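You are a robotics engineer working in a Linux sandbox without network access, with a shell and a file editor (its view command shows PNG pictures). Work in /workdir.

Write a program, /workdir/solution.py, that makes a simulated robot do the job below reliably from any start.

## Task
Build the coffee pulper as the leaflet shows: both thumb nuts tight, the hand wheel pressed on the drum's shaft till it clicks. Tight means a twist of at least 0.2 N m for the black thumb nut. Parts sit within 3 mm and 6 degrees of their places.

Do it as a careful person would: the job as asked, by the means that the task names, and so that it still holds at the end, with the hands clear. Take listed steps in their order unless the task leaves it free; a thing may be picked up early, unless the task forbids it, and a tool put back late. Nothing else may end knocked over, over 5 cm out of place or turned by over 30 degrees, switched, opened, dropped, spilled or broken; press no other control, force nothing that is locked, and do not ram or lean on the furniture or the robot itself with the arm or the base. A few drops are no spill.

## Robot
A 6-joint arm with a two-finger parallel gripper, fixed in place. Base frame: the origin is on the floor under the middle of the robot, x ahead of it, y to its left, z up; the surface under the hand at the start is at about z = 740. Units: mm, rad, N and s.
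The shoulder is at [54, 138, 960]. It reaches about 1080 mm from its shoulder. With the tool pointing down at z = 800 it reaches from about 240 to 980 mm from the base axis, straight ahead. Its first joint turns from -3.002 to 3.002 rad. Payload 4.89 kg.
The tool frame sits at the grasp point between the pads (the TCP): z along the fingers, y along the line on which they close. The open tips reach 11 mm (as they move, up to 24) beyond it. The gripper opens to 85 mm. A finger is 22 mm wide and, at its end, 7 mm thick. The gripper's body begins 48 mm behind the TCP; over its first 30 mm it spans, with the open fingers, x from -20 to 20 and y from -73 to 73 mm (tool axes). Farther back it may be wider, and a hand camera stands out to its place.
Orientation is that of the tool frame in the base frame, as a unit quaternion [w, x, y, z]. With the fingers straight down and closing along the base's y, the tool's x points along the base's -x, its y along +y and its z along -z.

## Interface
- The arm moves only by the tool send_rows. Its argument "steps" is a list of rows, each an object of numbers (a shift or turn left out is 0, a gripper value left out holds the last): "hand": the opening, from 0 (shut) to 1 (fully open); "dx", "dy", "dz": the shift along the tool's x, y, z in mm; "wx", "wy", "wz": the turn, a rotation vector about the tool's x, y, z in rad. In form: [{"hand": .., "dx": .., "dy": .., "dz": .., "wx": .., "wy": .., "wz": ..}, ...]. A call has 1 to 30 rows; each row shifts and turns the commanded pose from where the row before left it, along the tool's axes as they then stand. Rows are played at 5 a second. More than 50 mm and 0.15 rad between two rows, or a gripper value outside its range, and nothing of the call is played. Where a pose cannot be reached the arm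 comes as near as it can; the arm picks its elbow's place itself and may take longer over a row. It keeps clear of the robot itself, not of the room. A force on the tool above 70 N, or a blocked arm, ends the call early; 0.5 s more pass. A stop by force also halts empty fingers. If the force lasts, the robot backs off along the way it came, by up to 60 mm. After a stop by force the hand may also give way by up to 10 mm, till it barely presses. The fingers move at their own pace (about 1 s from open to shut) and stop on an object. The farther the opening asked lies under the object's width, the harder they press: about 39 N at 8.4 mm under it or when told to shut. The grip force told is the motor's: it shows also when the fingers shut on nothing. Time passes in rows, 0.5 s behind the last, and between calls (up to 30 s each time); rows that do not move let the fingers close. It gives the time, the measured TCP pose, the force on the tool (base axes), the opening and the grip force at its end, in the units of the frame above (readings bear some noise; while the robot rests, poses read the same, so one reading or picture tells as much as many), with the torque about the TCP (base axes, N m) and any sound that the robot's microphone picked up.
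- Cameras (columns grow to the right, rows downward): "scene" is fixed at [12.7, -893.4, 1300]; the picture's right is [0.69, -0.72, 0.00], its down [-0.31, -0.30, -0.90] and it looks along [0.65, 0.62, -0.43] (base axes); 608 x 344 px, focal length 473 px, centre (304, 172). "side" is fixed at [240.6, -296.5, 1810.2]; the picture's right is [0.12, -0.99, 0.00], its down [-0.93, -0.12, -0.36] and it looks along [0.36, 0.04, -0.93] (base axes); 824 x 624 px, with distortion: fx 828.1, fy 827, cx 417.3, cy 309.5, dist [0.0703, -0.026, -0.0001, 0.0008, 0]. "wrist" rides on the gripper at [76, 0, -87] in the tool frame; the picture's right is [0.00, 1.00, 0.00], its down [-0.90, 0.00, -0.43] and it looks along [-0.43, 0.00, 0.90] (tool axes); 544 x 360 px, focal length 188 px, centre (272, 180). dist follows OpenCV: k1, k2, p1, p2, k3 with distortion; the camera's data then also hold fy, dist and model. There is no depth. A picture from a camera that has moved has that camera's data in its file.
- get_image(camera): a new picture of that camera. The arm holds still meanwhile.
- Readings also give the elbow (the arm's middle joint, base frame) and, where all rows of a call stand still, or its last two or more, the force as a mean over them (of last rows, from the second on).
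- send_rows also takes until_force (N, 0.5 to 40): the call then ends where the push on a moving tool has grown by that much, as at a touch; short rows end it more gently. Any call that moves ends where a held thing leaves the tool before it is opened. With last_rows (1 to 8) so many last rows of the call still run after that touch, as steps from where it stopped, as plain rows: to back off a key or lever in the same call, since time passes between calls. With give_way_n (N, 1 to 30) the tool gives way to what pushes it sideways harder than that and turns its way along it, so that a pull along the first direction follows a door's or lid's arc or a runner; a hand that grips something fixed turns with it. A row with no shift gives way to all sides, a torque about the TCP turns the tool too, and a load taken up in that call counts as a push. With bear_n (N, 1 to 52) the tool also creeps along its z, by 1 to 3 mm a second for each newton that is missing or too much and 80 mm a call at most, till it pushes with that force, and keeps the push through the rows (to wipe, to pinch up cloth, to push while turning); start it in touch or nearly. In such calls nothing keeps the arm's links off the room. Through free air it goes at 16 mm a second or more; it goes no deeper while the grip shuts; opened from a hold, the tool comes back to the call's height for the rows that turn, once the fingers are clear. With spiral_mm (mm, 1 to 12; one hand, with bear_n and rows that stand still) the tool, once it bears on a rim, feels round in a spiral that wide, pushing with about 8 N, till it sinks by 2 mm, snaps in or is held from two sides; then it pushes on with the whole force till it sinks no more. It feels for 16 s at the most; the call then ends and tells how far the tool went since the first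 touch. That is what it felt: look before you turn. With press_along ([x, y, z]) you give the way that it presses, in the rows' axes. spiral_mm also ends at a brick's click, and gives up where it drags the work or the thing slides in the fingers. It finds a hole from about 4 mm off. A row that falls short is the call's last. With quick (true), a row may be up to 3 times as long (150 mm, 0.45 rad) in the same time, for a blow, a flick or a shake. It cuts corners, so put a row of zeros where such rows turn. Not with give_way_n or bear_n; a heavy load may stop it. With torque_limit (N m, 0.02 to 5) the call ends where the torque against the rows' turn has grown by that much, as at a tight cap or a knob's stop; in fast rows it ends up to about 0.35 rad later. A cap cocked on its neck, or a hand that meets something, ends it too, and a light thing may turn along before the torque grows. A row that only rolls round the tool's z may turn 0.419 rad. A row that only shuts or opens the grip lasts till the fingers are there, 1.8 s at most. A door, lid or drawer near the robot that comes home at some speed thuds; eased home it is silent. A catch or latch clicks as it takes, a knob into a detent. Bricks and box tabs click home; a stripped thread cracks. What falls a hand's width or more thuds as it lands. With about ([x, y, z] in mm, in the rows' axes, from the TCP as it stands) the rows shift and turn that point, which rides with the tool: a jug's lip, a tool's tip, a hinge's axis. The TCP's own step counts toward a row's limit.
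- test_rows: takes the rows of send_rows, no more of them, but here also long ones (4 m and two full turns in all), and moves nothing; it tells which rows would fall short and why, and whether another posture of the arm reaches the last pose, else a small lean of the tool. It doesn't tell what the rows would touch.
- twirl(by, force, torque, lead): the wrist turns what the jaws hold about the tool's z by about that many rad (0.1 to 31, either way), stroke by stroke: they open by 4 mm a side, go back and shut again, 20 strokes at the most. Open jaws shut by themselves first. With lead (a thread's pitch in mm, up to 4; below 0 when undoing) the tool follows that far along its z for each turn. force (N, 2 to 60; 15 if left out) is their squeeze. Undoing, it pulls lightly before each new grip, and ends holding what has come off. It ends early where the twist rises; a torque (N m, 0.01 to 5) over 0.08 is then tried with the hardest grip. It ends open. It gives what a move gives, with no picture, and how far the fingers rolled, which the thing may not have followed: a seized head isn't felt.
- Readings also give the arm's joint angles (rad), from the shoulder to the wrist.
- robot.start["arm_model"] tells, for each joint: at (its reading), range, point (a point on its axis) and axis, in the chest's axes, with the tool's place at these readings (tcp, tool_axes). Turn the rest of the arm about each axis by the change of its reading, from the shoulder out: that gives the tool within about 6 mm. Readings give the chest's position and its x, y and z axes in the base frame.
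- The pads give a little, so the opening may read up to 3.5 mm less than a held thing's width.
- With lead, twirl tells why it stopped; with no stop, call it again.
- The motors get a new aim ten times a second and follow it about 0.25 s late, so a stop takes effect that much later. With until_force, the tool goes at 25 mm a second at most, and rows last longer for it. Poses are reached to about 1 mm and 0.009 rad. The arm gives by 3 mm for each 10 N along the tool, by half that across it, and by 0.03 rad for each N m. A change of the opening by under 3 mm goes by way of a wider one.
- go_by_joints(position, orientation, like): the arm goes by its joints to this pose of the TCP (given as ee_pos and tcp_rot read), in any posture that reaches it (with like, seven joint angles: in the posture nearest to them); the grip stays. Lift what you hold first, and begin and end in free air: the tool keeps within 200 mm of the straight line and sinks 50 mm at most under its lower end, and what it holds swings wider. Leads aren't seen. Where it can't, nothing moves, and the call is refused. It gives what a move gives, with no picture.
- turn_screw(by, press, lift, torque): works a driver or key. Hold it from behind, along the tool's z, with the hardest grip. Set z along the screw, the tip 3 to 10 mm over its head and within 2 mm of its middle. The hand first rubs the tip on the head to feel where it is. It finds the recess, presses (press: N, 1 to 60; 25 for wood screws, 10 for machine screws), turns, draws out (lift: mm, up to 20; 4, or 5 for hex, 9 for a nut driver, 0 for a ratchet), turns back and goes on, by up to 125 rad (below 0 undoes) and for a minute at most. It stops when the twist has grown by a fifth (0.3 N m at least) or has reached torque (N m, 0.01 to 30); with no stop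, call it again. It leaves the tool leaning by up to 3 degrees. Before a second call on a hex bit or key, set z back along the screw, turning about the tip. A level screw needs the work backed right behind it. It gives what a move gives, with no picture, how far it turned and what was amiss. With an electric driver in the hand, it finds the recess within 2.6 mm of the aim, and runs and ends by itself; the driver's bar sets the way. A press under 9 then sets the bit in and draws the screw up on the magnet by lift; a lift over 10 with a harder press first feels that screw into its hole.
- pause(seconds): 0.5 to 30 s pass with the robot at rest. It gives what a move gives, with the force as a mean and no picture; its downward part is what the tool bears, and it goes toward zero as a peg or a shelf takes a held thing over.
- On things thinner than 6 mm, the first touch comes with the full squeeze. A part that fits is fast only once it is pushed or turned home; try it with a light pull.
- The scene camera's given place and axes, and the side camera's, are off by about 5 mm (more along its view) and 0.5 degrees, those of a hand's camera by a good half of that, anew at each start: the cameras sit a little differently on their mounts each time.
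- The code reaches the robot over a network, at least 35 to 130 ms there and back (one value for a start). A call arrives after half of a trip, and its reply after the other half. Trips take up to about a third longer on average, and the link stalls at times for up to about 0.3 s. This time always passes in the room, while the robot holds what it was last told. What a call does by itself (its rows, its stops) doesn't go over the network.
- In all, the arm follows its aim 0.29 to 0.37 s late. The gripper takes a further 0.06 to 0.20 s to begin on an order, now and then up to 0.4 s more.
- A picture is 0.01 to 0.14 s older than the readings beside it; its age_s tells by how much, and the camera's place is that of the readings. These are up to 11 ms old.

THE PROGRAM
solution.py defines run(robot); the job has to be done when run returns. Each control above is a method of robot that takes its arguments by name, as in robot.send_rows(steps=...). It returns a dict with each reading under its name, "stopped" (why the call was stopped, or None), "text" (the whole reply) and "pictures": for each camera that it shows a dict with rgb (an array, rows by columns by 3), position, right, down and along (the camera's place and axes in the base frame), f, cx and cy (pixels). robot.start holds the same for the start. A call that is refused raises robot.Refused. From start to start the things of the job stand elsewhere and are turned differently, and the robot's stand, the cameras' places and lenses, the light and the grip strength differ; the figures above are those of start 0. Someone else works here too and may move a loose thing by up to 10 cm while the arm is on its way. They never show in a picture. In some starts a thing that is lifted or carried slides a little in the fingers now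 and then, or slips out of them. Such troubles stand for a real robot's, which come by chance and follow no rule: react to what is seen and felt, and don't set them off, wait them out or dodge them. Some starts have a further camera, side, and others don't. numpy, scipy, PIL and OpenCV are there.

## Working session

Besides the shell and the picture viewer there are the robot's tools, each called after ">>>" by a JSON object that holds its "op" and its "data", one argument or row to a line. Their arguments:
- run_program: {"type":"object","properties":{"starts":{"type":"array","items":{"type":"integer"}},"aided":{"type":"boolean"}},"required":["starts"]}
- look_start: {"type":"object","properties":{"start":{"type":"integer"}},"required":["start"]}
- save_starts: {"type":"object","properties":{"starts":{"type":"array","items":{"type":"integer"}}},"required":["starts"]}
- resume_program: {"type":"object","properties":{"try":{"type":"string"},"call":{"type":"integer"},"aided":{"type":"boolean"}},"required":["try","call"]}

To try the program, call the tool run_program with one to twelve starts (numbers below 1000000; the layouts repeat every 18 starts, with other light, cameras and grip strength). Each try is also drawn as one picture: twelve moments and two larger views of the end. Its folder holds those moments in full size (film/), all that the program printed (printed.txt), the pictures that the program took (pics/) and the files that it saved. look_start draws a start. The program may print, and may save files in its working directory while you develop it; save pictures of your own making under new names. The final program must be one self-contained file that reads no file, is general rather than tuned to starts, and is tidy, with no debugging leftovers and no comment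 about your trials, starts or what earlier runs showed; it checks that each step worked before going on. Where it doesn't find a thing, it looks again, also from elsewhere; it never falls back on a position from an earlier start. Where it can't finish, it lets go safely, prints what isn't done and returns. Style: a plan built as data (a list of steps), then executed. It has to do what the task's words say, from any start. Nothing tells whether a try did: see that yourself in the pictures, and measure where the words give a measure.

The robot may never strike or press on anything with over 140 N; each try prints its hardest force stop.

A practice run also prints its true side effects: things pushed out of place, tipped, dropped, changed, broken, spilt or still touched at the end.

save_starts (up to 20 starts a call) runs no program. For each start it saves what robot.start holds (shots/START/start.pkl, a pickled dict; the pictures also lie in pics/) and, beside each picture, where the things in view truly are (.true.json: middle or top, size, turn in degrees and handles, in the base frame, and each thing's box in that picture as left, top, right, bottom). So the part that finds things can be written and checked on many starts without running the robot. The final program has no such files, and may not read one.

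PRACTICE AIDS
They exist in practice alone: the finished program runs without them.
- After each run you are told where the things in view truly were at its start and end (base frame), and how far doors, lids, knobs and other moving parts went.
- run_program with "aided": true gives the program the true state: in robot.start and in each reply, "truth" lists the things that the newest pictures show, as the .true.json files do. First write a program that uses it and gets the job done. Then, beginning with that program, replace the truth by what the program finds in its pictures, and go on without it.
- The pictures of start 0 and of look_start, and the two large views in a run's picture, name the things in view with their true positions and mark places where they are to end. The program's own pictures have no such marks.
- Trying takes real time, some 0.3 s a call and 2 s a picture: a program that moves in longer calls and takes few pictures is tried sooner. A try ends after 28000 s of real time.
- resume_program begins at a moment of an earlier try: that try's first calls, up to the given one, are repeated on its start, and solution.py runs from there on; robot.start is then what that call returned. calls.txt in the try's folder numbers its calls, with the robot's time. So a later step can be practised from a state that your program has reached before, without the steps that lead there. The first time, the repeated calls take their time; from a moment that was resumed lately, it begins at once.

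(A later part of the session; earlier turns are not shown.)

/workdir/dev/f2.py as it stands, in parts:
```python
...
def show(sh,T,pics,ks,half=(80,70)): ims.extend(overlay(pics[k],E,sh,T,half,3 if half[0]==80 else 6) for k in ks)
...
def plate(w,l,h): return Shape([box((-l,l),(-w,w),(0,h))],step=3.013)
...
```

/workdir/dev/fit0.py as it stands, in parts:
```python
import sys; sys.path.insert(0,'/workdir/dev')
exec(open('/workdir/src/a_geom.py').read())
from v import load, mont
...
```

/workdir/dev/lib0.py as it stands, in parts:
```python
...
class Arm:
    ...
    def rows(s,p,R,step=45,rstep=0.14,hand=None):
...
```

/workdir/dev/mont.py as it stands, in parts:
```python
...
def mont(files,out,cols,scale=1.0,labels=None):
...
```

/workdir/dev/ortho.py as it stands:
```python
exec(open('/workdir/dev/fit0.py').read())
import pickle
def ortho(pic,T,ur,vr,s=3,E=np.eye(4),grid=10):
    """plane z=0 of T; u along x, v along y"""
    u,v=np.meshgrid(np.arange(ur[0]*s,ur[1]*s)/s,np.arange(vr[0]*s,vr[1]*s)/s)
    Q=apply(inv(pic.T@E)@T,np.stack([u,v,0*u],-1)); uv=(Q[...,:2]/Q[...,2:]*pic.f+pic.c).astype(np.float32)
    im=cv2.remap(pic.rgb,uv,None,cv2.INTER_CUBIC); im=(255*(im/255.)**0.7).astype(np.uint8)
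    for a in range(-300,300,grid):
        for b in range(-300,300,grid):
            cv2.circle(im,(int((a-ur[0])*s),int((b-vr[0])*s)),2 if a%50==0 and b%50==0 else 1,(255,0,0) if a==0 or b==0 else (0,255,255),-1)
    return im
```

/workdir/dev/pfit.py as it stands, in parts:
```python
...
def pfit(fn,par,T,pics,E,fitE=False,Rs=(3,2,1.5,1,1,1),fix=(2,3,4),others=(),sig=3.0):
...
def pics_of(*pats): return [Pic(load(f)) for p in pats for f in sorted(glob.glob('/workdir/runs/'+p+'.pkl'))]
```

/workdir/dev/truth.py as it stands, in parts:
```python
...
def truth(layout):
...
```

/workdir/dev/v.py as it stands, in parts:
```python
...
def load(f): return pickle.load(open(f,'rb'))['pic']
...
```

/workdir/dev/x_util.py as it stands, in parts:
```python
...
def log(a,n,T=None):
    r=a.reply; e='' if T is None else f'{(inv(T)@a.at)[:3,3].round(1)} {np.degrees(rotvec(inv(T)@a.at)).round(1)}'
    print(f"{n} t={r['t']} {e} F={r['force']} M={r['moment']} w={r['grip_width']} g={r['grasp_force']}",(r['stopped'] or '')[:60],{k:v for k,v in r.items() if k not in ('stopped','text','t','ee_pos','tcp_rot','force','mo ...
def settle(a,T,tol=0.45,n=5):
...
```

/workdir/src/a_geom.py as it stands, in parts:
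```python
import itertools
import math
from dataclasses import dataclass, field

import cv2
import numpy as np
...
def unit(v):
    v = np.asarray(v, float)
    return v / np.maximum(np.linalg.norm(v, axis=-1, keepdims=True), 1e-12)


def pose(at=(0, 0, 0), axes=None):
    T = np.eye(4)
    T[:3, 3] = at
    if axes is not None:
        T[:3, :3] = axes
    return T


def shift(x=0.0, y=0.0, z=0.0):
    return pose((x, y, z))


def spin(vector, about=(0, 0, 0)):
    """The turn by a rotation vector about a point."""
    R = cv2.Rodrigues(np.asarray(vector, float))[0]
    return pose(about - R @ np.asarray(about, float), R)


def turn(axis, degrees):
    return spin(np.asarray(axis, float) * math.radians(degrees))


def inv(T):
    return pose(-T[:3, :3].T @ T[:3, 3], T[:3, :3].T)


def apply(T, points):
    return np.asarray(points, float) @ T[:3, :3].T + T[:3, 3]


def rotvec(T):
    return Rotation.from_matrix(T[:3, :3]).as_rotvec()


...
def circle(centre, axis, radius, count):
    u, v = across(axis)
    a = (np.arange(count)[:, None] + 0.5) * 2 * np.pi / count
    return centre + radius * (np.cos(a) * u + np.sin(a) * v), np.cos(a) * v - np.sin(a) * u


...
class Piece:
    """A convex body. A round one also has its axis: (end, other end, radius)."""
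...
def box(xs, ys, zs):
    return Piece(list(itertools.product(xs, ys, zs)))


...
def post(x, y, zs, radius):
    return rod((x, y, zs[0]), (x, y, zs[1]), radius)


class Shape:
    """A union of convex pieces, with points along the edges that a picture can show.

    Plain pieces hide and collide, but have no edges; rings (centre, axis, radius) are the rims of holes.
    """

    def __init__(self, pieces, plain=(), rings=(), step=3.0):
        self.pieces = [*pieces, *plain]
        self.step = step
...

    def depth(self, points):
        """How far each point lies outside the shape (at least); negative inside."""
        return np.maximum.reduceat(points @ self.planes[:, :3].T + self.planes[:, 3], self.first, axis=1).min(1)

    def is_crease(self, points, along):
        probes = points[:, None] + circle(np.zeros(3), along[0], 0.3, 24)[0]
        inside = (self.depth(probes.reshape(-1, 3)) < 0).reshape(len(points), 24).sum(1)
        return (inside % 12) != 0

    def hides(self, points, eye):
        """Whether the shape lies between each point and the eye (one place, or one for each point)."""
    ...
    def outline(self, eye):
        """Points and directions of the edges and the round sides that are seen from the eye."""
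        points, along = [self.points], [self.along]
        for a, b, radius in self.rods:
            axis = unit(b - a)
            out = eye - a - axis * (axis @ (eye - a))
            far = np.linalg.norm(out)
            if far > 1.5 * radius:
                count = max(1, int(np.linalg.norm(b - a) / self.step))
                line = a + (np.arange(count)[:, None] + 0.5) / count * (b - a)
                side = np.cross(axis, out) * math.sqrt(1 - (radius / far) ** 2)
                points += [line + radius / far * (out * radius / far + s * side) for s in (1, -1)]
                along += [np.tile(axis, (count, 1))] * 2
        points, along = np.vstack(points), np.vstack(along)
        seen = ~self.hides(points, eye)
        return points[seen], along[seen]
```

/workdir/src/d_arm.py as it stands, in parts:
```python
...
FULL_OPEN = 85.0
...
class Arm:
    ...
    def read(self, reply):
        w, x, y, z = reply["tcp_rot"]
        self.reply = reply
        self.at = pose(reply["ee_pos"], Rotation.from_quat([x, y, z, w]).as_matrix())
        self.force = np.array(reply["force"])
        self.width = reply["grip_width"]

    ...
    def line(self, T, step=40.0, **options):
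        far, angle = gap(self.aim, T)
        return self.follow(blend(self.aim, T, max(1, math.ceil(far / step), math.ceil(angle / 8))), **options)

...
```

View /workdir/dev/m.png

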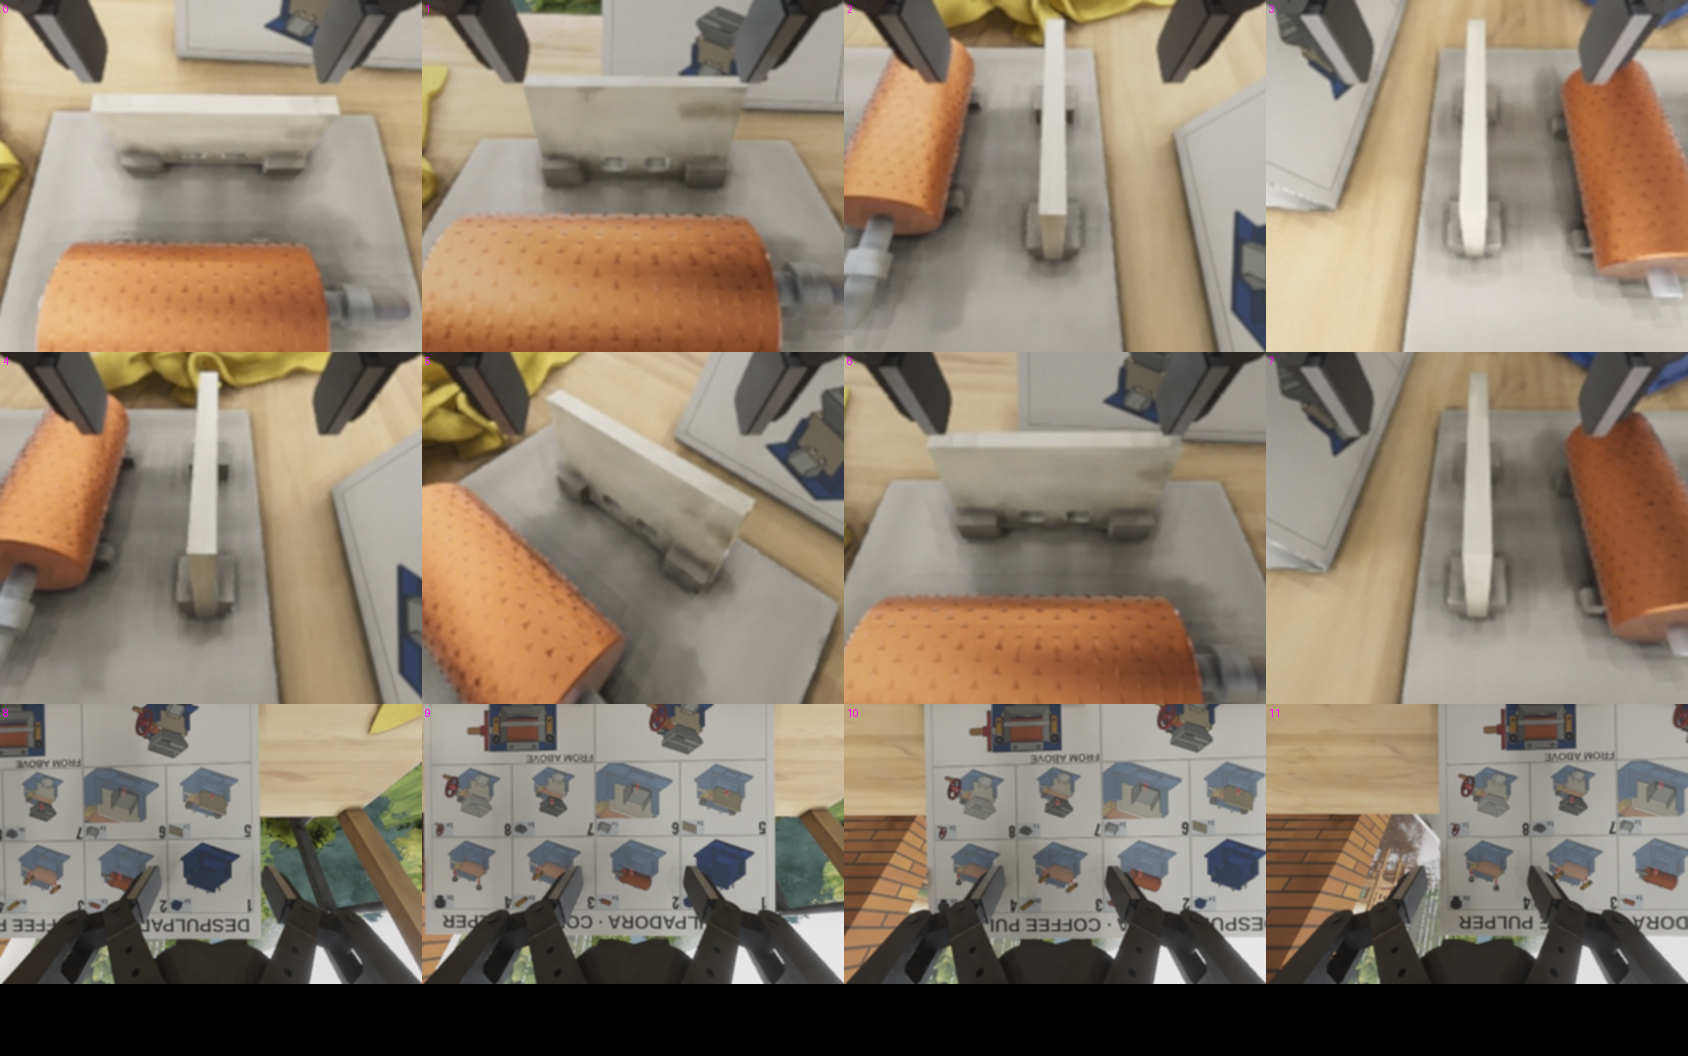

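```bash
cd /workdir && cat > /tmp/t.py <<'E'
exec(open('/workdir/dev/pfit.py').read())
E=pickle.load(open('/workdir/dev/E0.pkl','rb'))
def rect(pic,T,xs,zs,sc=5):
    u,v=np.meshgrid(np.arange(xs[0],xs[1],1/sc),np.arange(zs[1],zs[0],-1/sc)); Q=apply(inv(pic.T@E)@T,np.stack([u,0*u,v],-1))
    im=cv2.remap(pic.rgb,(Q[...,:2]/Q[...,2:]*pic.f+pic.c).astype(np.float32),None,cv2.INTER_CUBIC)
    for x in range(xs[0],xs[1],10): cv2.line(im,((x-xs[0])*sc,0),((x-xs[0])*sc,12),(255,0,255))
    for z in range(zs[0],zs[1],10): cv2.line(im,(0,(zs[1]-z)*sc),(12,(zs[1]-z)*sc),(255,0,255))
    return im
P=shift(738.02,62.25,749)@turn(Z,-85.38)@shift(y=-5)
ims=[rect(p,P,(-70,70),(-10,40)) for p in pics_of('006_start0/plate[01]*','003_start0/plate[12]*')]
mont(ims,'/workdir/dev/m.png',2)
def leaf(w,top,back,z0):
    return Shape([Piece([(x,y,z) for x in (-w,w) for y,z in ((0,z0),(back,top),(back+1,top-.3),(1,z0-.3))])],step=8.013)
pics=pics_of('002_start0/leaf*','011_start18/s[4567].pkl')
sh,T,_=pfit(leaf,dict(w=210,top=265,back=107,z0=2),shift(927,-107,740)@turn(Z,-88.3)@shift(y=-96),pics,E,Rs=(8,6,5,4,3,2,1.5,1),fix=(2,3,4),sig=15)
E
OMP_NUM_THREADS=1 python /tmp/t.py
```

```text
T [ 831.43 -109.66  740.  ] -88.34 E [-0.31  1.49 -1.14] [-0.021 -0.004 -0.067] w 0.38 rms 0.36
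w=208.2?, top=264.0, back=115.5?, z0=4.0?
```

View /workdir/dev/m.png

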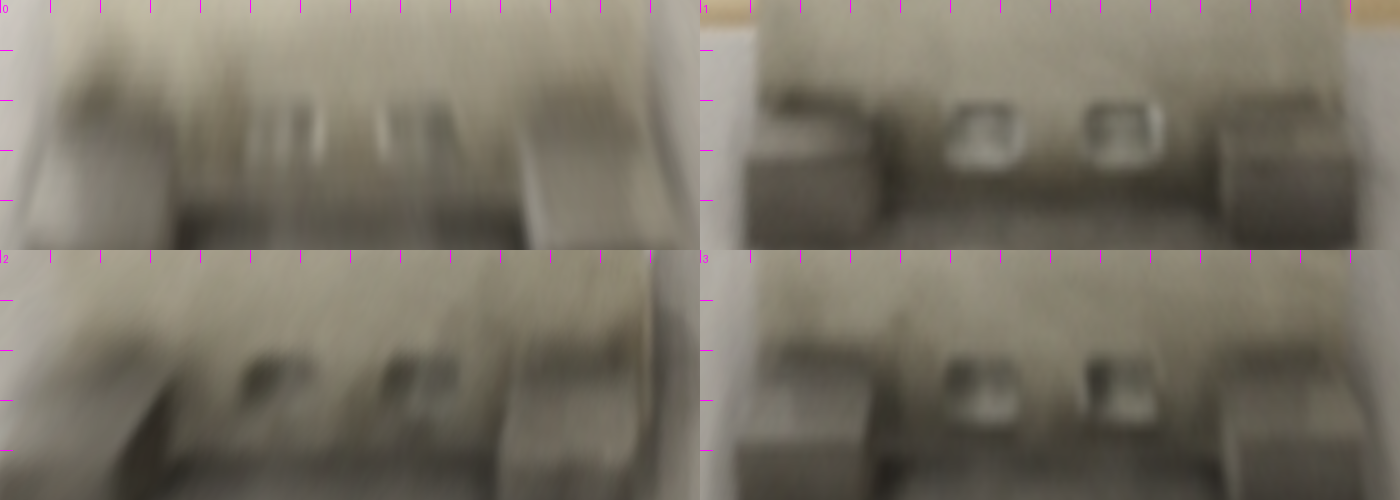

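```bash
cd /workdir && python - <<'E'
s=open('src/a_geom.py').read()
s=s.replace('''import itertools
import math
from dataclasses import dataclass, field
''','''import itertools
import math
from dataclasses import dataclass, field
from functools import cached_property, lru_cache
''')
old=s[s.index('class Shape:'):s.index('    def depth(self, points):')]
new='''def prism(xs, section):
    """A body with a convex (y, z) section, between two values of x."""
    return Piece([(x, y, z) for x in xs for y, z in section])


class Shape:
    """A union of convex pieces.

    Plain pieces hide and collide, but show no edges; rings (centre, axis, radius) are further edges, as of holes.
    """

    def __init__(self, pieces, plain=(), rings=(), step=3.1):
        self.drawn, self.pieces, self.rings, self.step = pieces, [*pieces, *plain], rings, step
        self.planes = np.vstack([p.planes for p in self.pieces])
        self.first = np.cumsum([0] + [len(p.planes) for p in self.pieces[:-1]])
        self.corners = np.vstack([p.corners for p in self.pieces])
        self.low, self.high = self.corners.min(0), self.corners.max(0)
        self.middle = (self.low + self.high) / 2
        self.radius = np.linalg.norm(self.corners - self.middle, axis=1).max()

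    @cached_property
    def edges(self):
        """Points and directions along the edges that a picture can show."""
        lines = []
        for piece in self.drawn:
            for points, along in piece.edges(self.step):
                real = self.depth(points) > -0.3 if piece.axis else self.is_crease(points, along)
                lines.append(np.hstack([points, along])[real])
        for centre, axis, radius in self.rings:
            lines.append(np.hstack(circle(np.array(centre, float), axis, radius, max(10, int(6.3 * radius / self.step)))))
        return np.hsplit(np.vstack(lines), 2)

    @cached_property
    def skin(self):
        """The points with which the shape first touches another."""
        points = [self.corners]
        for piece in self.pieces:
            if piece.axis:
                a, b, radius = piece.axis
                count = 2 + int(np.linalg.norm(b - a) / max(self.step, radius / 3))
                points += [circle(c, unit(b - a), radius, 16)[0] for c in np.linspace(a, b, count)]
            else:
                points += [line for line, _ in piece.edges(self.step)]
        return np.vstack(points)

    @cached_property
    def core(self):
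        """Points spread through the body."""
        points = np.random.default_rng(0).uniform(self.low, self.high, (4000, 3))
        return points[self.depth(points) < -0.6][:60]

'''
s=s.replace(old,new)
s=s.replace('''        points, along = [self.points], [self.along]
        for a, b, radius in self.rods:
''','''        points, along = ([part] for part in self.edges)
        for a, b, radius in (piece.axis for piece in self.drawn if piece.axis):
''')
s=s.replace('''    def is_crease(self''','''    def least_depth(self, points, limit):
        near = points[np.all((points > self.low - limit) & (points < self.high + limit), axis=1)]
        return min(limit, self.depth(near).min()) if len(near) else limit

    def is_crease(self''')
s=s.rstrip('\n')+'''


def clearance(shape, T, other, U, limit=20.0):
    """The distance between two shapes at their poses, up to a limit; negative where they overlap."""
    M = inv(U) @ T
    middle = apply(M, shape.middle)
    if np.linalg.norm(middle - np.clip(middle, other.low, other.high)) > shape.radius + limit:
        return limit
    return shape.least_depth(apply(inv(M), other.skin), other.least_depth(apply(M, shape.skin), limit))


'''
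open('src/a_geom.py','w').write(s)
E
cat > src/b_parts.py <<'E'
# ---------------------------------------------------------------- the gripper and the kit

PAD_HALF = 11.0
PAD_LENGTH = 37.0


def tip_reach(width):
    """How far the finger tips reach beyond the TCP at an opening."""
    return math.sqrt(57 ** 2 - (width / 2 - 6) ** 2) - 32.8


@lru_cache(maxsize=None)
def gripper(width):
    """The gripper and its camera in the tool frame, at an opening in whole mm."""
    h, t = width / 2, tip_reach(width)
    elbow = (63 + width / 8, -64 - width / 3.4)
    sections = [(PAD_HALF, [(h, t), (h + 7.5, t), (h + 7.5, t - PAD_LENGTH), (h, t - PAD_LENGTH)]),
                (7.5, [(h + 7, t - 6), (h + 13, t - 8), (h + 14, t - 45), (h + 7, t - 45)]),
                (14, [(h + 1, t - 44), (h + 14, t - 38), (h + 31, t - 48), (h + 31, t - 60), (h + 1, t - 58)]),
                (19.5, [(h + 1, t - 47), (h + 13, t - 47), (19, -88), (7, -88)]),
                (17, [(h + 20, t - 52), (h + 31, t - 50), elbow, (elbow[0] - 4, elbow[1] - 12), (30, -97), (25, -85)])]
    fingers = [prism((-x, x), [(side * y, z) for y, z in section]) for x, section in sections for side in (1, -1)]
    body = [box((-22, 22), (-30, 30), (-82, -68)), post(0, 0, (-190, -78), 39),
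            box((-62, -30), (-22, 22), (-114, -68)), box((30, 99), (-17, 17), (-118, -83))]
    return Shape(fingers + body, step=5.0)


@dataclass
class Pinch:
    """A place where the pads can hold a part: a patch (half sizes across and along the approach) on either side."""
    centre: tuple
    closing: np.ndarray
    approach: np.ndarray
    width: float
    patch: tuple
    leans: range
    cost: float = 0.0


@dataclass(eq=False)
class Kind:
    """What is known of a kind of thing.

    tint: middle and spread of its log(red / green), log(blue / green) and log brightness, against the table's wood.
    downs: the directions that can point down when it rests, the usual one first.
    twins: the turns that leave it looking the same; a round thing has its axis along z.
    """
    name: str
    shape: Shape
    tint: tuple
    downs: tuple = (-Z,)
    twins: tuple = (np.eye(4),)
    round: bool = False
    pinches: tuple = ()


def frame_shape():
    pieces = [box((-84, 84), (-88, 52), (0, 9)), box((-60, 60), (34, 48), (9, 104)), box((-60, 60), (-48, -30), (9, 32)),
              box((-28.5, 28.5), (-88, -84.3), (9, 16))]
    for s in (1, -1):
        wall = (60 * s, 74 * s)
        pieces += [box(wall, (-48, -6.7), (9, 80)), box(wall, (6.7, 48), (9, 80)), box(wall, (-6.7, 6.7), (9, 68)),
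                   post(67 * s, 22, (80, 104), 3), post(67 * s, -22, (80, 89), 2.6), post(28 * s, 41, (104, 118), 3.8),
                   box((53 * s, 60 * s), (-48, -45), (32, 80)), box((53 * s, 60 * s), (-34, -30), (32, 80)),
                   box((28.5 * s, 32.5 * s), (-88, -48), (9, 16))]
    return Shape(pieces, step=4.1)


def plate_shape():
    bands = [box((-59, 59), (-5, 5), zs) for zs in ((0, 6), (20, 72))]
    return Shape(bands + [box(xs, (-5, 5), (6, 20)) for xs in ((-59, -21), (-7, 7), (21, 59))])


def chute_shape():
    slabs = [((-25, 25), 6.6, 26), ((25, 28), 20.6, 40), ((-28, -25), 20.6, 40)]
    return Shape([prism(xs, [(-17, 0), (17, 0), (-17, low), (17, high)]) for xs, low, high in slabs], step=2.6)


def hopper_shape():
    def corner(right, back, top, inset):
        return ((56 if top else 40) - inset) * (1 if right else -1), 28.5 - inset if back else (-60 if top else -39) + inset, 58 * top

    ring = [(0, 0), (1, 0), (1, 1), (0, 1)]
    walls = [Piece([corner(*c, top, inset) for c in (ring[k], ring[k - 1]) for top in (0, 1) for inset in (0, 2)]) for k in range(4)]
    return Shape(walls + [box((-53, 53), (-21, -9), (47, 58)), box((-40, 40), (27.5, 49), (0, 4.7))],
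                 rings=[((x, 41, 4.7), Z, 4.3) for x in (-28, 28)], step=4.1)


def wheel_shape():
    angles = np.linspace(0, 2 * np.pi, 17)
    rim = [Piece([(r * np.cos(a), r * np.sin(a), z) for r in (40.9, 49.9) for a in angles[k:k + 2] for z in (0.05, 9.95)]) for k in range(16)]
    return Shape([post(0, 0, (0, 20), 13), post(43, 0, (10, 53), 9), box((-41, 41), (-4, 4), (2, 7)), box((-4, 4), (-41, 41), (2, 7))],
                 rim, [((0, 0, z), Z, r) for z in (0, 10) for r in (40, 50)] + [((0, 0, z), Z, 6.3) for z in (0, 20)], step=4.1)


def rolls(step):
    return tuple(turn(Z, degrees) for degrees in range(0, 360, step))


NARROW, WIDE, AROUND = range(-30, 31, 15), range(-60, 61, 15), range(-180, 180, 15)
HALF_TURN = rolls(180)

BOARD = Kind("board", Shape([box((-120, 120), (-130, 130), (0, 9))], step=8.1), (0, 0.1, 0, 0.1, 0, 0.5), twins=HALF_TURN)
LEAFLET = Kind("leaflet", Shape([prism((-210, 210), [(0, 2), (114, 265), (116, 264), (2, 1)])],
                                [prism((-209, 209), [(2, 0), (114, 260), (190, 0)])], step=10.1), (0, 0.1, 0, 0.1, 0, 0.5))
FRAME = Kind("frame", frame_shape(), (0, 0.1, 0, 0.1, 0, 0.5))
DRUM = Kind("drum", Shape([post(0, 0, zs, r) for zs, r in (((-58, 58), 28), ((-70, -58), 6), ((58, 76), 6), ((76, 86), 9.5), ((86, 106), 6))], step=4.1),
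            (0, 0.1, 0, 0.1, 0, 0.5), (Y,), rolls(10), True,
            (Pinch((0, 0, 0), X, Y, 56, (50, 0), NARROW),))
CAP = Kind("cap", Shape([box((-7, 7), (-32, 32), (0, 12))], rings=[((0, y, z), Z, 3.4) for y in (-22, 22) for z in (0, 12)], step=2.1),
           (0, 0.1, 0, 0.1, 0, 0.5), (-Z, X), HALF_TURN + tuple(spin(np.pi * axis, (0, 0, 6)) for axis in (X, Y)), False,
           (Pinch((0, 0, 6), Y, -Z, 64, (7, 6), range(-90, 91, 15)), Pinch((0, 0, 6), X, -Z, 14, (26, 6), WIDE),
            Pinch((0, 0, 6), Z, X, 12, (26, 7), WIDE)))
NUT = Kind("nut", Shape([post(0, 0, (0, 12), 7), post(0, 0, (12, 24), 13)], rings=[((0, 0, z), Z, 3.2) for z in (0, 24)], step=2.1),
           (0, 0.1, 0, 0.1, 0, 0.5), (-Z, Z, Y), rolls(15), True,
           (Pinch((0, 0, 18), X, -Z, 26, (0, 6), AROUND), Pinch((0, 0, 6), X, Z, 14, (0, 6), WIDE, 0.5)))
PLATE = Kind("plate", plate_shape(), (0, 0.1, 0, 0.1, 0, 0.5), (-Z, Y, X, Z), HALF_TURN, False,
             (Pinch((0, 0, 36), Y, -Z, 10, (59, 36), AROUND), Pinch((0, 0, 36), Z, Y, 72, (59, 5), WIDE, 1)))
CHUTE = Kind("chute", chute_shape(), (0, 0.1, 0, 0.1, 0, 0.5), (-Z, Y, X, -X, unit((0, -19.4, 34))), pinches=(
    Pinch((0, 0, 14), X, -Z, 56, (16, 14), AROUND), Pinch((0, 0, 11), Y, X, 34, (11, 28), AROUND, 1)))
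HOPPER = Kind("hopper", hopper_shape(), (0, 0.1, 0, 0.1, 0, 0.5),
              (-Z, Z, unit((58, 0, -16)), unit((-58, 0, -16)), unit((0, -58, -21)), unit((0, 53.3, 20.5))), pinches=(
                  Pinch((0, -15, 52.5), Y, -Z, 12, (45, 5.5), WIDE), Pinch((0, 27.5, 29), Y, -Z, 2, (38, 29), AROUND, 2),
                  Pinch((0, 40, 2.4), Z, -Y, 4.7, (38, 9), WIDE, 2)))
WHEEL = Kind("wheel", wheel_shape(), (0, 0.1, 0, 0.1, 0, 0.5), (-Z, unit((-43, 0, 101))), pinches=(
    *(Pinch((0, 0, 14), S[:3, 1], -Z, 26, (0, 6), WIDE if k % 2 == 0 else NARROW) for k, S in enumerate(rolls(45)[:4])),
    *(Pinch((43, 0, 34), S[:3, 1], -Z, 18, (0, 12), range(-65, 66, 10)) for S in rolls(45)[:4]),
    *(Pinch(apply(S, (45, 0, 5)), Z, -S[:3, 0], 10, (10, 5), NARROW) for S in rolls(30)[2:-1])))


E
cat > src/c_vision.py <<'E'
# ---------------------------------------------------------------- pictures

GAMMA = 1.5


def sample(image, uv, how=cv2.INTER_LINEAR):
    return cv2.remap(image, uv.astype(np.float32), None, how)


class Picture:
    """A picture of the hand's camera, with the gripper masked out."""

    def __init__(self, data, tool, width):
        self.rgb = np.ascontiguousarray(data["rgb"], np.uint8)
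        axes = Rotation.from_matrix(np.stack([data["right"], data["down"], data["along"]], 1)).as_matrix()
        self.camera, self.tool = pose(data["position"], axes), tool
        self.f, self.centre = data["f"], np.array([data["cx"], data["cy"]]) - 0.5
        self.size = np.array(self.rgb.shape[1::-1])
        hand = np.zeros(self.rgb.shape[:2], np.uint8)
        for piece in gripper(round(min(width, FULL_OPEN))).pieces[:-2]:
            Q = apply(inv(self.camera) @ tool, piece.corners)
            cv2.fillConvexPoly(hand, cv2.convexHull(self.project(Q[Q[:, 2] > 5]).round().astype(np.int32)), 1)
        self.free = 1 - cv2.dilate(hand, np.ones((13, 13), np.uint8))
        self.free[:3] = self.free[-3:] = self.free[:, :3] = self.free[:, -3:] = 0

    def project(self, Q):
        return Q[..., :2] / np.maximum(Q[..., 2:], 1) * self.f + self.centre

    def shows(self, Q):
        """Whether points (in the camera's frame) fall on the open part of the picture."""
        u, v = np.clip(self.project(Q).round(), 0, self.size - 1).astype(int).T
        return (self.free[v, u] > 0) & (Q[:, 2] > 20)

    @cached_property
    def slopes(self):
        """The change of each colour along the columns and along the rows."""
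        light = cv2.GaussianBlur((self.rgb.astype(np.float32) / 255) ** GAMMA, (0, 0), 0.6)
        gain = 255 / 32 / GAMMA * (cv2.GaussianBlur(light, (0, 0), 1.5) + 0.005) ** (1 / GAMMA - 1)
        return cv2.Scharr(light, -1, 1, 0) * gain, cv2.Scharr(light, -1, 0, 1) * gain

    @cached_property
    def colours(self):
        """log(red / green), log(blue / green) and log brightness of each pixel."""
        r, g, b = cv2.split(np.log(cv2.GaussianBlur(self.rgb.astype(np.float32), (0, 0), 0.7) + 8))
        return cv2.merge([r - g, b - g, (r + g + b) / 3])

    def edge_offsets(self, uv, normals, reach):
        """For each point: how far along its normal the likeliest edge lies (pixels), and how clear it is (0 to 1)."""
        steps = np.arange(-2 * reach - 1, 2 * reach + 1.01, 0.5)
        du, dv = (sample(slope, uv[:, None] + steps[:, None] * normals[:, None], cv2.INTER_CUBIC) for slope in self.slopes)
        nu, nv = normals.T.astype(np.float32)[:, :, None, None]
        athwart, lengthwise = np.linalg.norm(du * nu + dv * nv, axis=2), np.linalg.norm(dv * nu - du * nv, axis=2)
        a, b, c = athwart[:, :-2], athwart[:, 1:-1], athwart[:, 2:]
        offsets = steps[1:-1] + 0.25 * (a - c) / np.minimum(a - 2 * b + c, -1e-6)
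        strength = np.maximum(b - 1.5 * lengthwise[:, 1:-1], 0) ** 2
        strength = strength / (strength + 25) * ((b >= a) & (b > c))
        best = np.arange(len(uv)), (strength * np.exp(-0.5 * (offsets / reach) ** 2)).argmax(1)
        return np.where(strength[best] > 0, offsets[best], 0), strength[best]


E
cat > /tmp/t.py <<'E'
import sys,time; sys.path.insert(0,'dev'); from mont import mont
t=time.time(); exec(''.join(open(f'src/{n}.py').read() for n in ('a_geom','b_parts','c_vision','d_arm'))); print(time.time()-t)
import pickle
ims=[]
for f in ['runs/004_start0/g85','runs/004_start0/g56','runs/004_start0/g26','runs/004_start0/g0','runs/009_start0/plate_held','runs/010_start0/wheel_hover']:
    d=pickle.load(open(f+'.pkl','rb')); t=time.time(); p=Picture(d['pic'],d['at'],d['width']); print(time.time()-t)
    im=p.rgb.copy(); im[cv2.morphologyEx(p.free,cv2.MORPH_GRADIENT,np.ones((2,2)))>0]=(0,255,0); ims.append(im)
mont(ims,'dev/m.png',3)
for k in (FRAME,DRUM,CAP,NUT,PLATE,CHUTE,HOPPER,WHEEL,BOARD,LEAFLET): print(k.name,len(k.shape.edges[0]),len(k.shape.skin),len(k.shape.core),len(k.shape.planes))
print(len(gripper(30).skin))
E
OMP_NUM_THREADS=1 python /tmp/t.py
```

```text
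0.5976552963256836Traceback (most recent call last):
  File "/tmp/t.py", line 6, in <module>
    d=pickle.load(open(f+'.pkl','rb')); t=time.time(); p=Picture(d['pic'],d['at'],d['width']); print(time.time()-t)
                                                                          ~^^^^^^
KeyError: 'at'
```

View /workdir/dev/m.png

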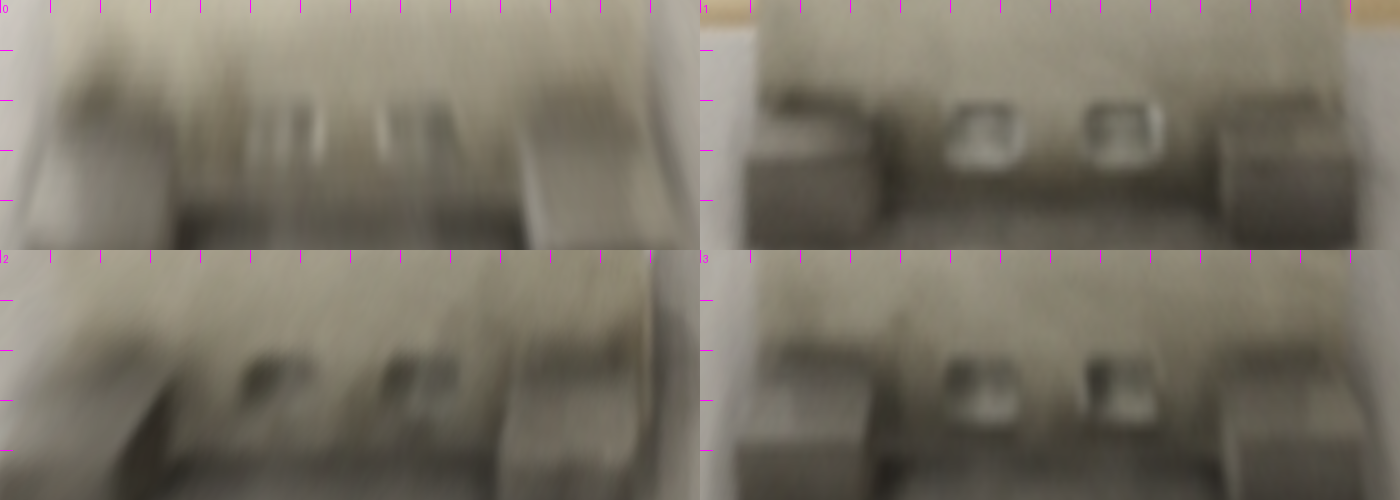

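```bash
cd /workdir && cat > dev/load.py <<'E'
import sys,time,glob,pickle,json,os; sys.path.insert(0,'/workdir/dev'); from mont import mont
exec(''.join(open(f).read() for f in sorted(glob.glob('/workdir/src/*.py'))))
TRUTH={int(k):v for k,v in json.load(open('/workdir/dev/truth.json')).items()}
def pic(f):
    d=pickle.load(open(f,'rb')); return Picture(d['pic'],d['at'],d['width'])
def survey_pics(layout): return [pic(f) for f in sorted(glob.glob(f'/workdir/runs/01[12]_start{layout+18}/s?.pkl'))]
E
cat > /tmp/t.py <<'E'
exec(open('dev/load.py').read())
ims=[]
for f in ['runs/011_start18/s0','runs/007_start0/cap0_held','runs/008_start0/nut0_hover','runs/009_start0/hopper_held','runs/009_start0/plate_held','runs/010_start0/wheel_hover']:
    t=time.time(); p=pic(f+'.pkl')
    im=p.rgb.copy(); im[cv2.morphologyEx(p.free,cv2.MORPH_GRADIENT,np.ones((2,2)))>0]=(0,255,0); ims.append(im)
print(time.time()-t); mont(ims,'dev/m.png',3)
for k in (FRAME,DRUM,CAP,NUT,PLATE,CHUTE,HOPPER,WHEEL,BOARD,LEAFLET): print(k.name,len(k.shape.edges[0]),len(k.shape.skin),len(k.shape.core),len(k.shape.planes))
print(len(gripper(30).skin))
E
OMP_NUM_THREADS=1 python /tmp/t.py
```

```text
0.005158185958862305
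frame 1295 2476 60 204
drum 174 704 60 90
cap 204 172 60 6
nut 138 240 60 36
plate 344 632 60 30
chute 264 388 60 18
hopper 725 820 60 36
wheel 478 1152 60 144
board 248 256 60 6
leaflet 276 557 60 11
1266
```

View /workdir/dev/m.png

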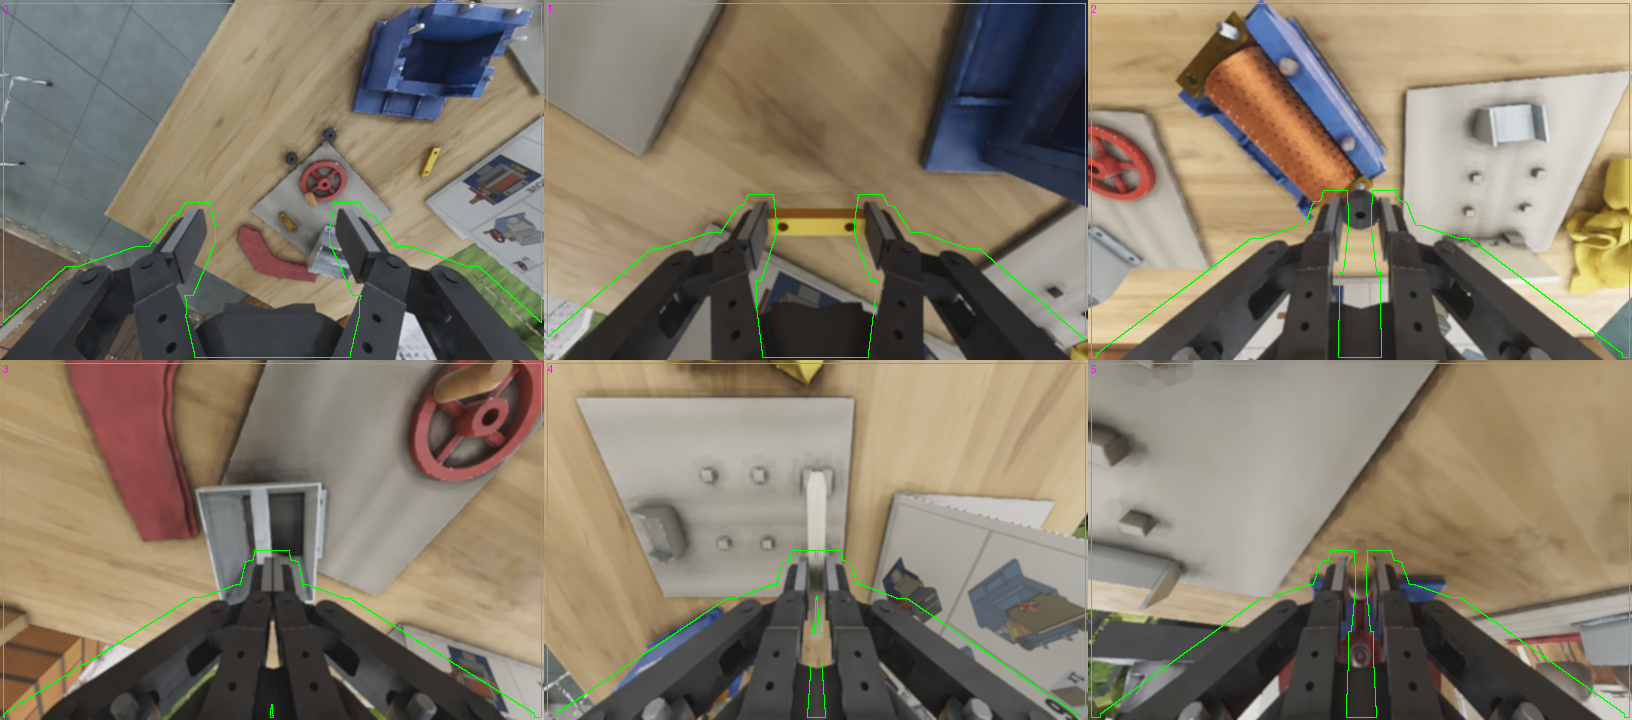

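```bash
cd /workdir && python - <<'E'
s=open('src/b_parts.py').read()
s=s.replace("box((-22, 22), (-30, 30), (-82, -68))","box((-20, 20), (-30, 30), (-82, -48))")
open('src/b_parts.py','w').write(s)
s=open('src/c_vision.py').read()
s=s.replace("def __init__(self, data, tool, width):","def __init__(self, data, tool, width, mount):").replace("Q = apply(inv(self.camera) @ tool, piece.corners)","Q = apply(inv(self.camera @ mount) @ tool, piece.corners)").replace("np.ones((13, 13), np.uint8)","np.ones((9, 9), np.uint8)").replace(".pieces[:-2]",".pieces[:-3]")
s+='''@dataclass(eq=False)
class Thing:
    kind: Kind
    pose: np.ndarray
    score: float = 0.0

    @property
    def middle(self):
        return apply(self.pose, self.kind.shape.middle)


# How far a fit may stray from its first guess: three shifts (mm), then three turns (degrees).
LOOSE = (10, 10, 5, 8, 8, 15)
LEVEL = (10, 10, 0.01, 0.01, 0.01, 15)
HELD = (2, 0.3, 2, 0.4, 3, 0.4)
MOUNT = (3, 3, 3, 0.3, 0.3, 0.3)


def stiffness(spread):
    return 1 / np.array([*spread[:3], *np.radians(spread[3:])]) ** 2


class Vision:
    """Finds things in pictures. mount is the camera's true pose in its given one."""

    def __init__(self):
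        self.mount = np.eye(4)
        self.wood = np.zeros(2)

    def seen_edges(self, thing, picture, others):
        """The points and directions of a thing's edges that the picture can show, in the thing's frame."""
        camera = picture.camera @ self.mount
        eye = camera[:3, 3]
        points, along = thing.kind.shape.outline(apply(inv(thing.pose), eye))
        keep = picture.shows(apply(inv(camera) @ thing.pose, points))
        keep &= np.linalg.norm(np.cross(unit(apply(thing.pose, points) - eye), along @ thing.pose[:3, :3].T), axis=1) > 0.25
        for other in others:
            apart = np.linalg.norm(np.cross(other.middle - eye, unit(thing.middle - eye)))
            if keep.any() and apart < thing.kind.shape.radius + other.kind.shape.radius:
                M = inv(other.pose)
                keep[keep] = ~other.kind.shape.hides(apply(M @ thing.pose, points[keep] + 0.6 * thing.pose[2, :3]), apply(M, eye))
        return points[keep], along[keep]

    def fit(self, thing, pictures, others=(), spread=LOOSE, reaches=(4, 3, 2, 1.5, 1), pivot=None, calibrate=False):
        """The thing moved so that its edges lie on those of the pictures. Its score is the share that is borne out.

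        spread counts along the axes of the pivot, by default the base's axes at the thing's middle.
        """
        pivot = pose(thing.middle) if pivot is None else pivot
        prior = np.concatenate([stiffness(spread), stiffness(MOUNT) * (3 if calibrate else 1e9)])
        state = np.concatenate([np.zeros(6), self.mount[:3, 3], rotvec(self.mount)]) if calibrate else np.zeros(12)
        found = Thing(thing.kind, thing.pose)
        for count, reach in enumerate(reaches):
            if count % 3 == 0:
                seen = [(picture, *self.seen_edges(found, picture, others)) for picture in pictures]
            H, b, borne = np.diag(prior), -prior * state, 0.0
            for picture, points, along in seen:
                if len(points) == 0:
                    continue
                camera = picture.camera @ self.mount
                M = inv(camera) @ found.pose
                Q, D = apply(M, points), along @ M[:3, :3].T
                normals = unit(D[:, :2] - Q[:, :2] / Q[:, 2:] * D[:, 2:])[:, ::-1] * (-1, 1)
                offsets, strength = picture.edge_offsets(picture.project(Q), normals, reach)
                slope = np.hstack([normals, -(normals * Q[:, :2]).sum(1, keepdims=True) / Q[:, 2:]]) * picture.f / Q[:, 2:]
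                N = inv(pivot) @ camera
                pull = slope @ N[:3, :3].T
                J = np.hstack([pull, np.cross(apply(N, Q) - state[:3], pull), -slope, -np.cross(Q, slope)])
                weight = strength / (1 + (offsets / (0.4 * reach)) ** 2)
                H, b = H + J.T @ (J * weight[:, None]), b + J.T @ (weight * offsets)
                borne += strength @ np.exp(-0.5 * (offsets / 0.7) ** 2)
            state += np.linalg.solve(H, b)
            found.pose = pivot @ pose(state[:3]) @ spin(state[3:6]) @ inv(pivot) @ thing.pose
            found.score = borne / (sum(len(points) for _, points, _ in seen) + 15)
            if calibrate:
                self.mount = pose(state[6:9]) @ spin(state[9:])
        return found


'''
open('src/c_vision.py','w').write(s)
s=open('dev/load.py').read()
s=s.replace("def pic(f):","def pic(f,E=np.eye(4)):").replace("d['width'])","d['width'],E)")
s+='''
KINDS=dict(frame=FRAME,drum=DRUM,cap=CAP,nut=NUT,plate=PLATE,chute=CHUTE,hopper=HOPPER,wheel=WHEEL,board=BOARD,leaflet=LEAFLET)
def true_thing(t):
    k=KINDS[t['name'].split()[-1]]; R=turn(Z,t['yaw']); c=np.array(t['centre'],float)
    if k is DRUM: R=R@turn(X,-90)@turn(Y,180)
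    if k is NUT: R=R@turn(X,t['tilt'])
    if k is BOARD: c[2]=744.5
    if k is LEAFLET: c[2]=872.5
    return Thing(k,pose(c)@R@pose(-k.shape.middle))
def draw(v,p,things,others=(),scale=2):
    im=cv2.resize(p.rgb,None,fx=scale,fy=scale,interpolation=cv2.INTER_CUBIC)
    for t in things:
        P,A=v.seen_edges(t,p,[o for o in list(things)+list(others) if o is not t])
        for uv in p.project(apply(inv(p.camera@v.mount)@t.pose,P)): cv2.circle(im,tuple(((uv+0.5)*scale*16-8).astype(int)),10,(0,255,0),-1,cv2.LINE_AA,4)
    return im
'''
open('dev/load.py','w').write(s)
E
cat > dev/g1.py <<'E'
exec(open('/workdir/dev/load.py').read())
out={}; stats={}
for L in range(18):
    ps=survey_pics(L); v=Vision(); th=[true_thing(t) for t in TRUTH[L]]
    i=[t.kind for t in th].index(FRAME); th[i]=v.fit(th[i],ps,spread=LEVEL,calibrate=True,reaches=(4,3,2,2,1.5,1,1))
    line=f'{L} E{v.mount[:3,3].round(1)} '
    for i,t in enumerate(th):
        tilt=TRUTH[L][i]['tilt']%90
        f=v.fit(t,ps,[o for o in th if o is not t],LOOSE if tilt else LEVEL); line+=f'{t.kind.name[:2]} {np.linalg.norm(f.middle-t.middle):.0f}/{f.score:.2f} '; th[i]=f
    print(line); out[L]=(v.mount,[(t.kind.name,t.pose) for t in th])
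    c=np.vstack([p.colours[p.free>0][::11] for p in ps]); w=c[(c[:,0]>0.05)&(c[:,0]<0.45)&(c[:,1]<-0.12)&(c[:,1]>-0.7)]; wood=np.median(w,0)
    stats.setdefault('wood',[]).append(np.c_[w[::20],np.full(len(w[::20]),L)])
    for p in ps:
        ref=np.array([*wood[:2],np.median(p.colours[p.free>0][::11,2])]); C=p.camera@v.mount
        for t in th:
            P=apply(t.pose,t.kind.shape.core if t.kind is not LEAFLET else np.random.uniform((-200,0,0),(200,0,1),(60,3))@np.array([[1,0,0],[0,0,0],[0,114,264]])); k=p.shows(apply(inv(C),P))
            for o in th:
                if o is not t: k&=~o.kind.shape.hides(apply(inv(o.pose),P),apply(inv(o.pose),C[:3,3]))
            if k.sum()>20:
                x=sample(p.colours,p.project(apply(inv(C),P[k]))[None])[0]-ref; stats.setdefault(t.kind.name,[]).append(np.c_[x,np.full(len(x),L)])
pickle.dump(out,open('/workdir/dev/gt.pkl','wb'))
stats={k:np.vstack(s) for k,s in stats.items()}; pickle.dump(stats,open('/tmp/stats.pkl','wb'))
for k,s in stats.items(): print(k,[np.percentile(s[:,j],[10,50,90]).round(2).tolist() for j in range(3)])
E
time OMP_NUM_THREADS=1 python dev/g1.py
```

```text
0 E[ 1.3  2.3 -1.9] fr 0/0.48 dr 2/0.24 pl 1/0.58 ch 1/0.61 ca 0/0.54 ca 1/0.42 ho 0/0.49 nu 0/0.65 nu 1/0.52 wh 1/0.57 bo 1/0.76 le 1/0.46 bo 1/0.63 
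1 E[-2.8  0.2  3.3] fr 0/0.52 dr 1/0.27 pl 0/0.60 ch 0/0.59 ca 0/0.54 ca 1/0.67 ho 1/0.51 nu 0/0.69 nu 1/0.62 wh 0/0.60 bo 1/0.76 le 2/0.68 bo 0/0.63 
2 E[ 1.3 -0.4 -2. ] fr 0/0.53 dr 1/0.27 pl 1/0.54 ch 1/0.53 ca 1/0.58 ca 1/0.53 ho 2/0.47 nu 1/0.61 nu 1/0.54 wh 1/0.60 bo 1/0.61 le 2/0.59 bo 2/0.75 
3 E[ 1.6  1.1 -1.2] fr 0/0.52 dr 1/0.26 pl 1/0.59 ch 0/0.59 ca 1/0.41 ca 1/0.53 ho 0/0.49 nu 0/0.68 nu 1/0.71 wh 1/0.62 bo 0/0.68 bo 1/0.78 le 2/0.56 
4 E[3.2 0.5 5.5] fr 0/0.50 dr 2/0.25 pl 3/0.54 ch 1/0.57 ca 1/0.42 ca 0/0.30 ho 1/0.46 nu 2/0.60 nu 1/0.52 wh 3/0.53 bo 2/0.59 le 4/0.59 bo 2/0.72 
5 E[2.5 0.8 4.4] fr 0/0.44 dr 2/0.24 pl 1/0.56 ch 1/0.50 ca 1/0.41 ca 1/0.40 ho 1/0.47 nu 1/0.52 nu 2/0.64 wh 1/0.60 bo 1/0.77 le 3/0.55 bo 1/0.64 
6 E[-4.3 -3.2 -2.9] fr 3/0.42 dr 2/0.19 pl 3/0.57 ch 0/0.42 ca 2/0.37 ca 2/0.30 ho 2/0.38 nu 3/0.42 nu 3/0.44 wh 2/0.44 bo 1/0.61 le 3/0.43 bo 3/0.50 
7 E[ 1.7 -1.7  4.8] fr 0/0.54 dr 1/0.28 pl 1/0.60 ch 1/0.58 ca 0/0.50 ca 1/0.53 ho 1/0.49 nu 1/0.70 nu 1/0.72 wh 1/0.62 le 3/0.58 bo 1/0.75 bo 0/0.66 
8 E[ 0.4 -1.3 -4.5] fr 0/0.58 dr 2/0.29 pl 2/0.61 ch 2/0.61 ca 1/0.55 ca 2/0.62 ho 2/0.53 nu 2/0.71 nu 2/0.70 wh 2/0.62 bo 1/0.76 le 4/0.61 bo 1/0.63 
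9 E[-2.2  0.4 -1.5] fr 0/0.52 dr 2/0.25 pl 2/0.59 ch 2/0.61 ca 2/0.47 ca 1/0.46 ho 2/0.45 nu 1/0.64 nu 2/0.63 wh 1/0.60 bo 2/0.76 le 1/0.46 bo 2/0.65 
10 E[-0.4  1.7 -2.4] fr 0/0.58 dr 3/0.28 pl 3/0.61 ch 3/0.49 ca 5/0.50 ca 4/0.40 ho 4/0.49 nu 4/0.57 nu 5/0.62 wh 4/0.43 bo 2/0.50 bo 4/0.82 le 1/0.48 
11 E[-5.9  0.8 -0.2] fr 1/0.35 dr 2/0.21 pl 2/0.38 ch 2/0.41 ca 0/0.38 ca 1/0.47 ho 1/0.39 nu 3/0.42 nu 1/0.42 wh 1/0.48 bo 0/0.54 bo 1/0.61 le 3/0.53 
12 E[ 2.4 -0.1  4.8] fr 1/0.36 dr 0/0.22 pl 2/0.47 ch 2/0.44 ca 2/0.43 ca 1/0.32 ho 2/0.37 nu 3/0.34 nu 3/0.39 wh 1/0.38 bo 3/0.56 le 1/0.55 bo 2/0.65 
13 E[ 1.7 -3.8  1. ] fr 0/0.56 dr 2/0.27 pl 2/0.57 ch 2/0.58 ca 2/0.56 ca 2/0.49 ho 2/0.50 nu 3/0.69 nu 3/0.65 wh 2/0.60 bo 2/0.79 le 2/0.54 bo 2/0.66 
14 E[ 2.3  3.6 -3.4] fr 0/0.52 dr 2/0.27 pl 1/0.63 ch 1/0.71 ca 1/0.46 ca 2/0.60 ho 2/0.47 nu 1/0.61 nu 1/0.60 wh 2/0.60 le 2/0.48 bo 2/0.62 bo 2/0.81 
15 E[-5.9  4.3 -3.4] fr 1/0.45 dr 2/0.18 pl 4/0.59 ch 4/0.61 ca 2/0.31 ca 4/0.31 ho 3/0.43 nu 5/0.34 nu 5/0.37 wh 3/0.36 bo 3/0.51 le 2/0.42 bo 4/0.67 
16 E[1.1 3.  3.6] fr 0/0.54 dr 1/0.27 pl 1/0.61 ch 1/0.60 ca 1/0.67 ca 1/0.56 ho 0/0.55 nu 0/0.65 nu 0/0.69 wh 1/0.56 bo 1/0.65 le 1/0.57 bo 1/0.77 
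17 E[ 1.9  2.4 -0.1] fr 0/0.52 dr 1/0.26 pl 1/0.61 ch 0/0.55 ca 1/0.45 ca 1/0.52 ho 1/0.48 nu 1/0.44 nu 1/0.61 wh 1/0.62 le 3/0.59 bo 1/0.62 bo 0/0.76 
wood [[0.08, 0.13, 0.2], [-0.33, -0.24, -0.16], [4.65, 5.01, 5.22]]
frame [[-0.52, -0.36, -0.2], [0.47, 0.64, 0.76], [-1.13, -0.48, -0.13]]
cap [[0.01, 0.11, 0.2], [-0.59, -0.45, -0.27], [-0.89, -0.6, -0.04]]
hopper [[-0.17, -0.14, -0.09], [0.18, 0.24, 0.28], [-0.51, -0.21, 0.26]]
nut [[-0.14, -0.11, -0.05], [0.15, 0.24, 0.28], [-1.04, -0.77, -0.43]]
wheel [[0.06, 0.46, 0.69], [-0.1, 0.13, 0.22], [-0.86, -0.39, -0.02]]
board [[-0.11, -0.1, -0.07], [0.16, 0.18, 0.21], [-0.32, 0.05, 0.2]]
drum [[-0.12, 0.18, 0.38], [-0.22, -0.11, 0.23], [-0.69, -0.16, 0.18]]
plate [[-0.12, -0.1, -0.07], [0.11, 0.15, 0.2], [-0.26, 0.14, 0.42]]
chute [[-0.17, -0.15, -0.11], [0.17, 0.25, 0.29], [-0.29, 0.18, 0.34]]
leaflet [[-0.17, -0.12, -0.08], [0.19, 0.22, 0.3], [-0.44, 0.11, 0.29]]
real	0m22.790s
user	0m22.296s
sys	0m0.312s
```

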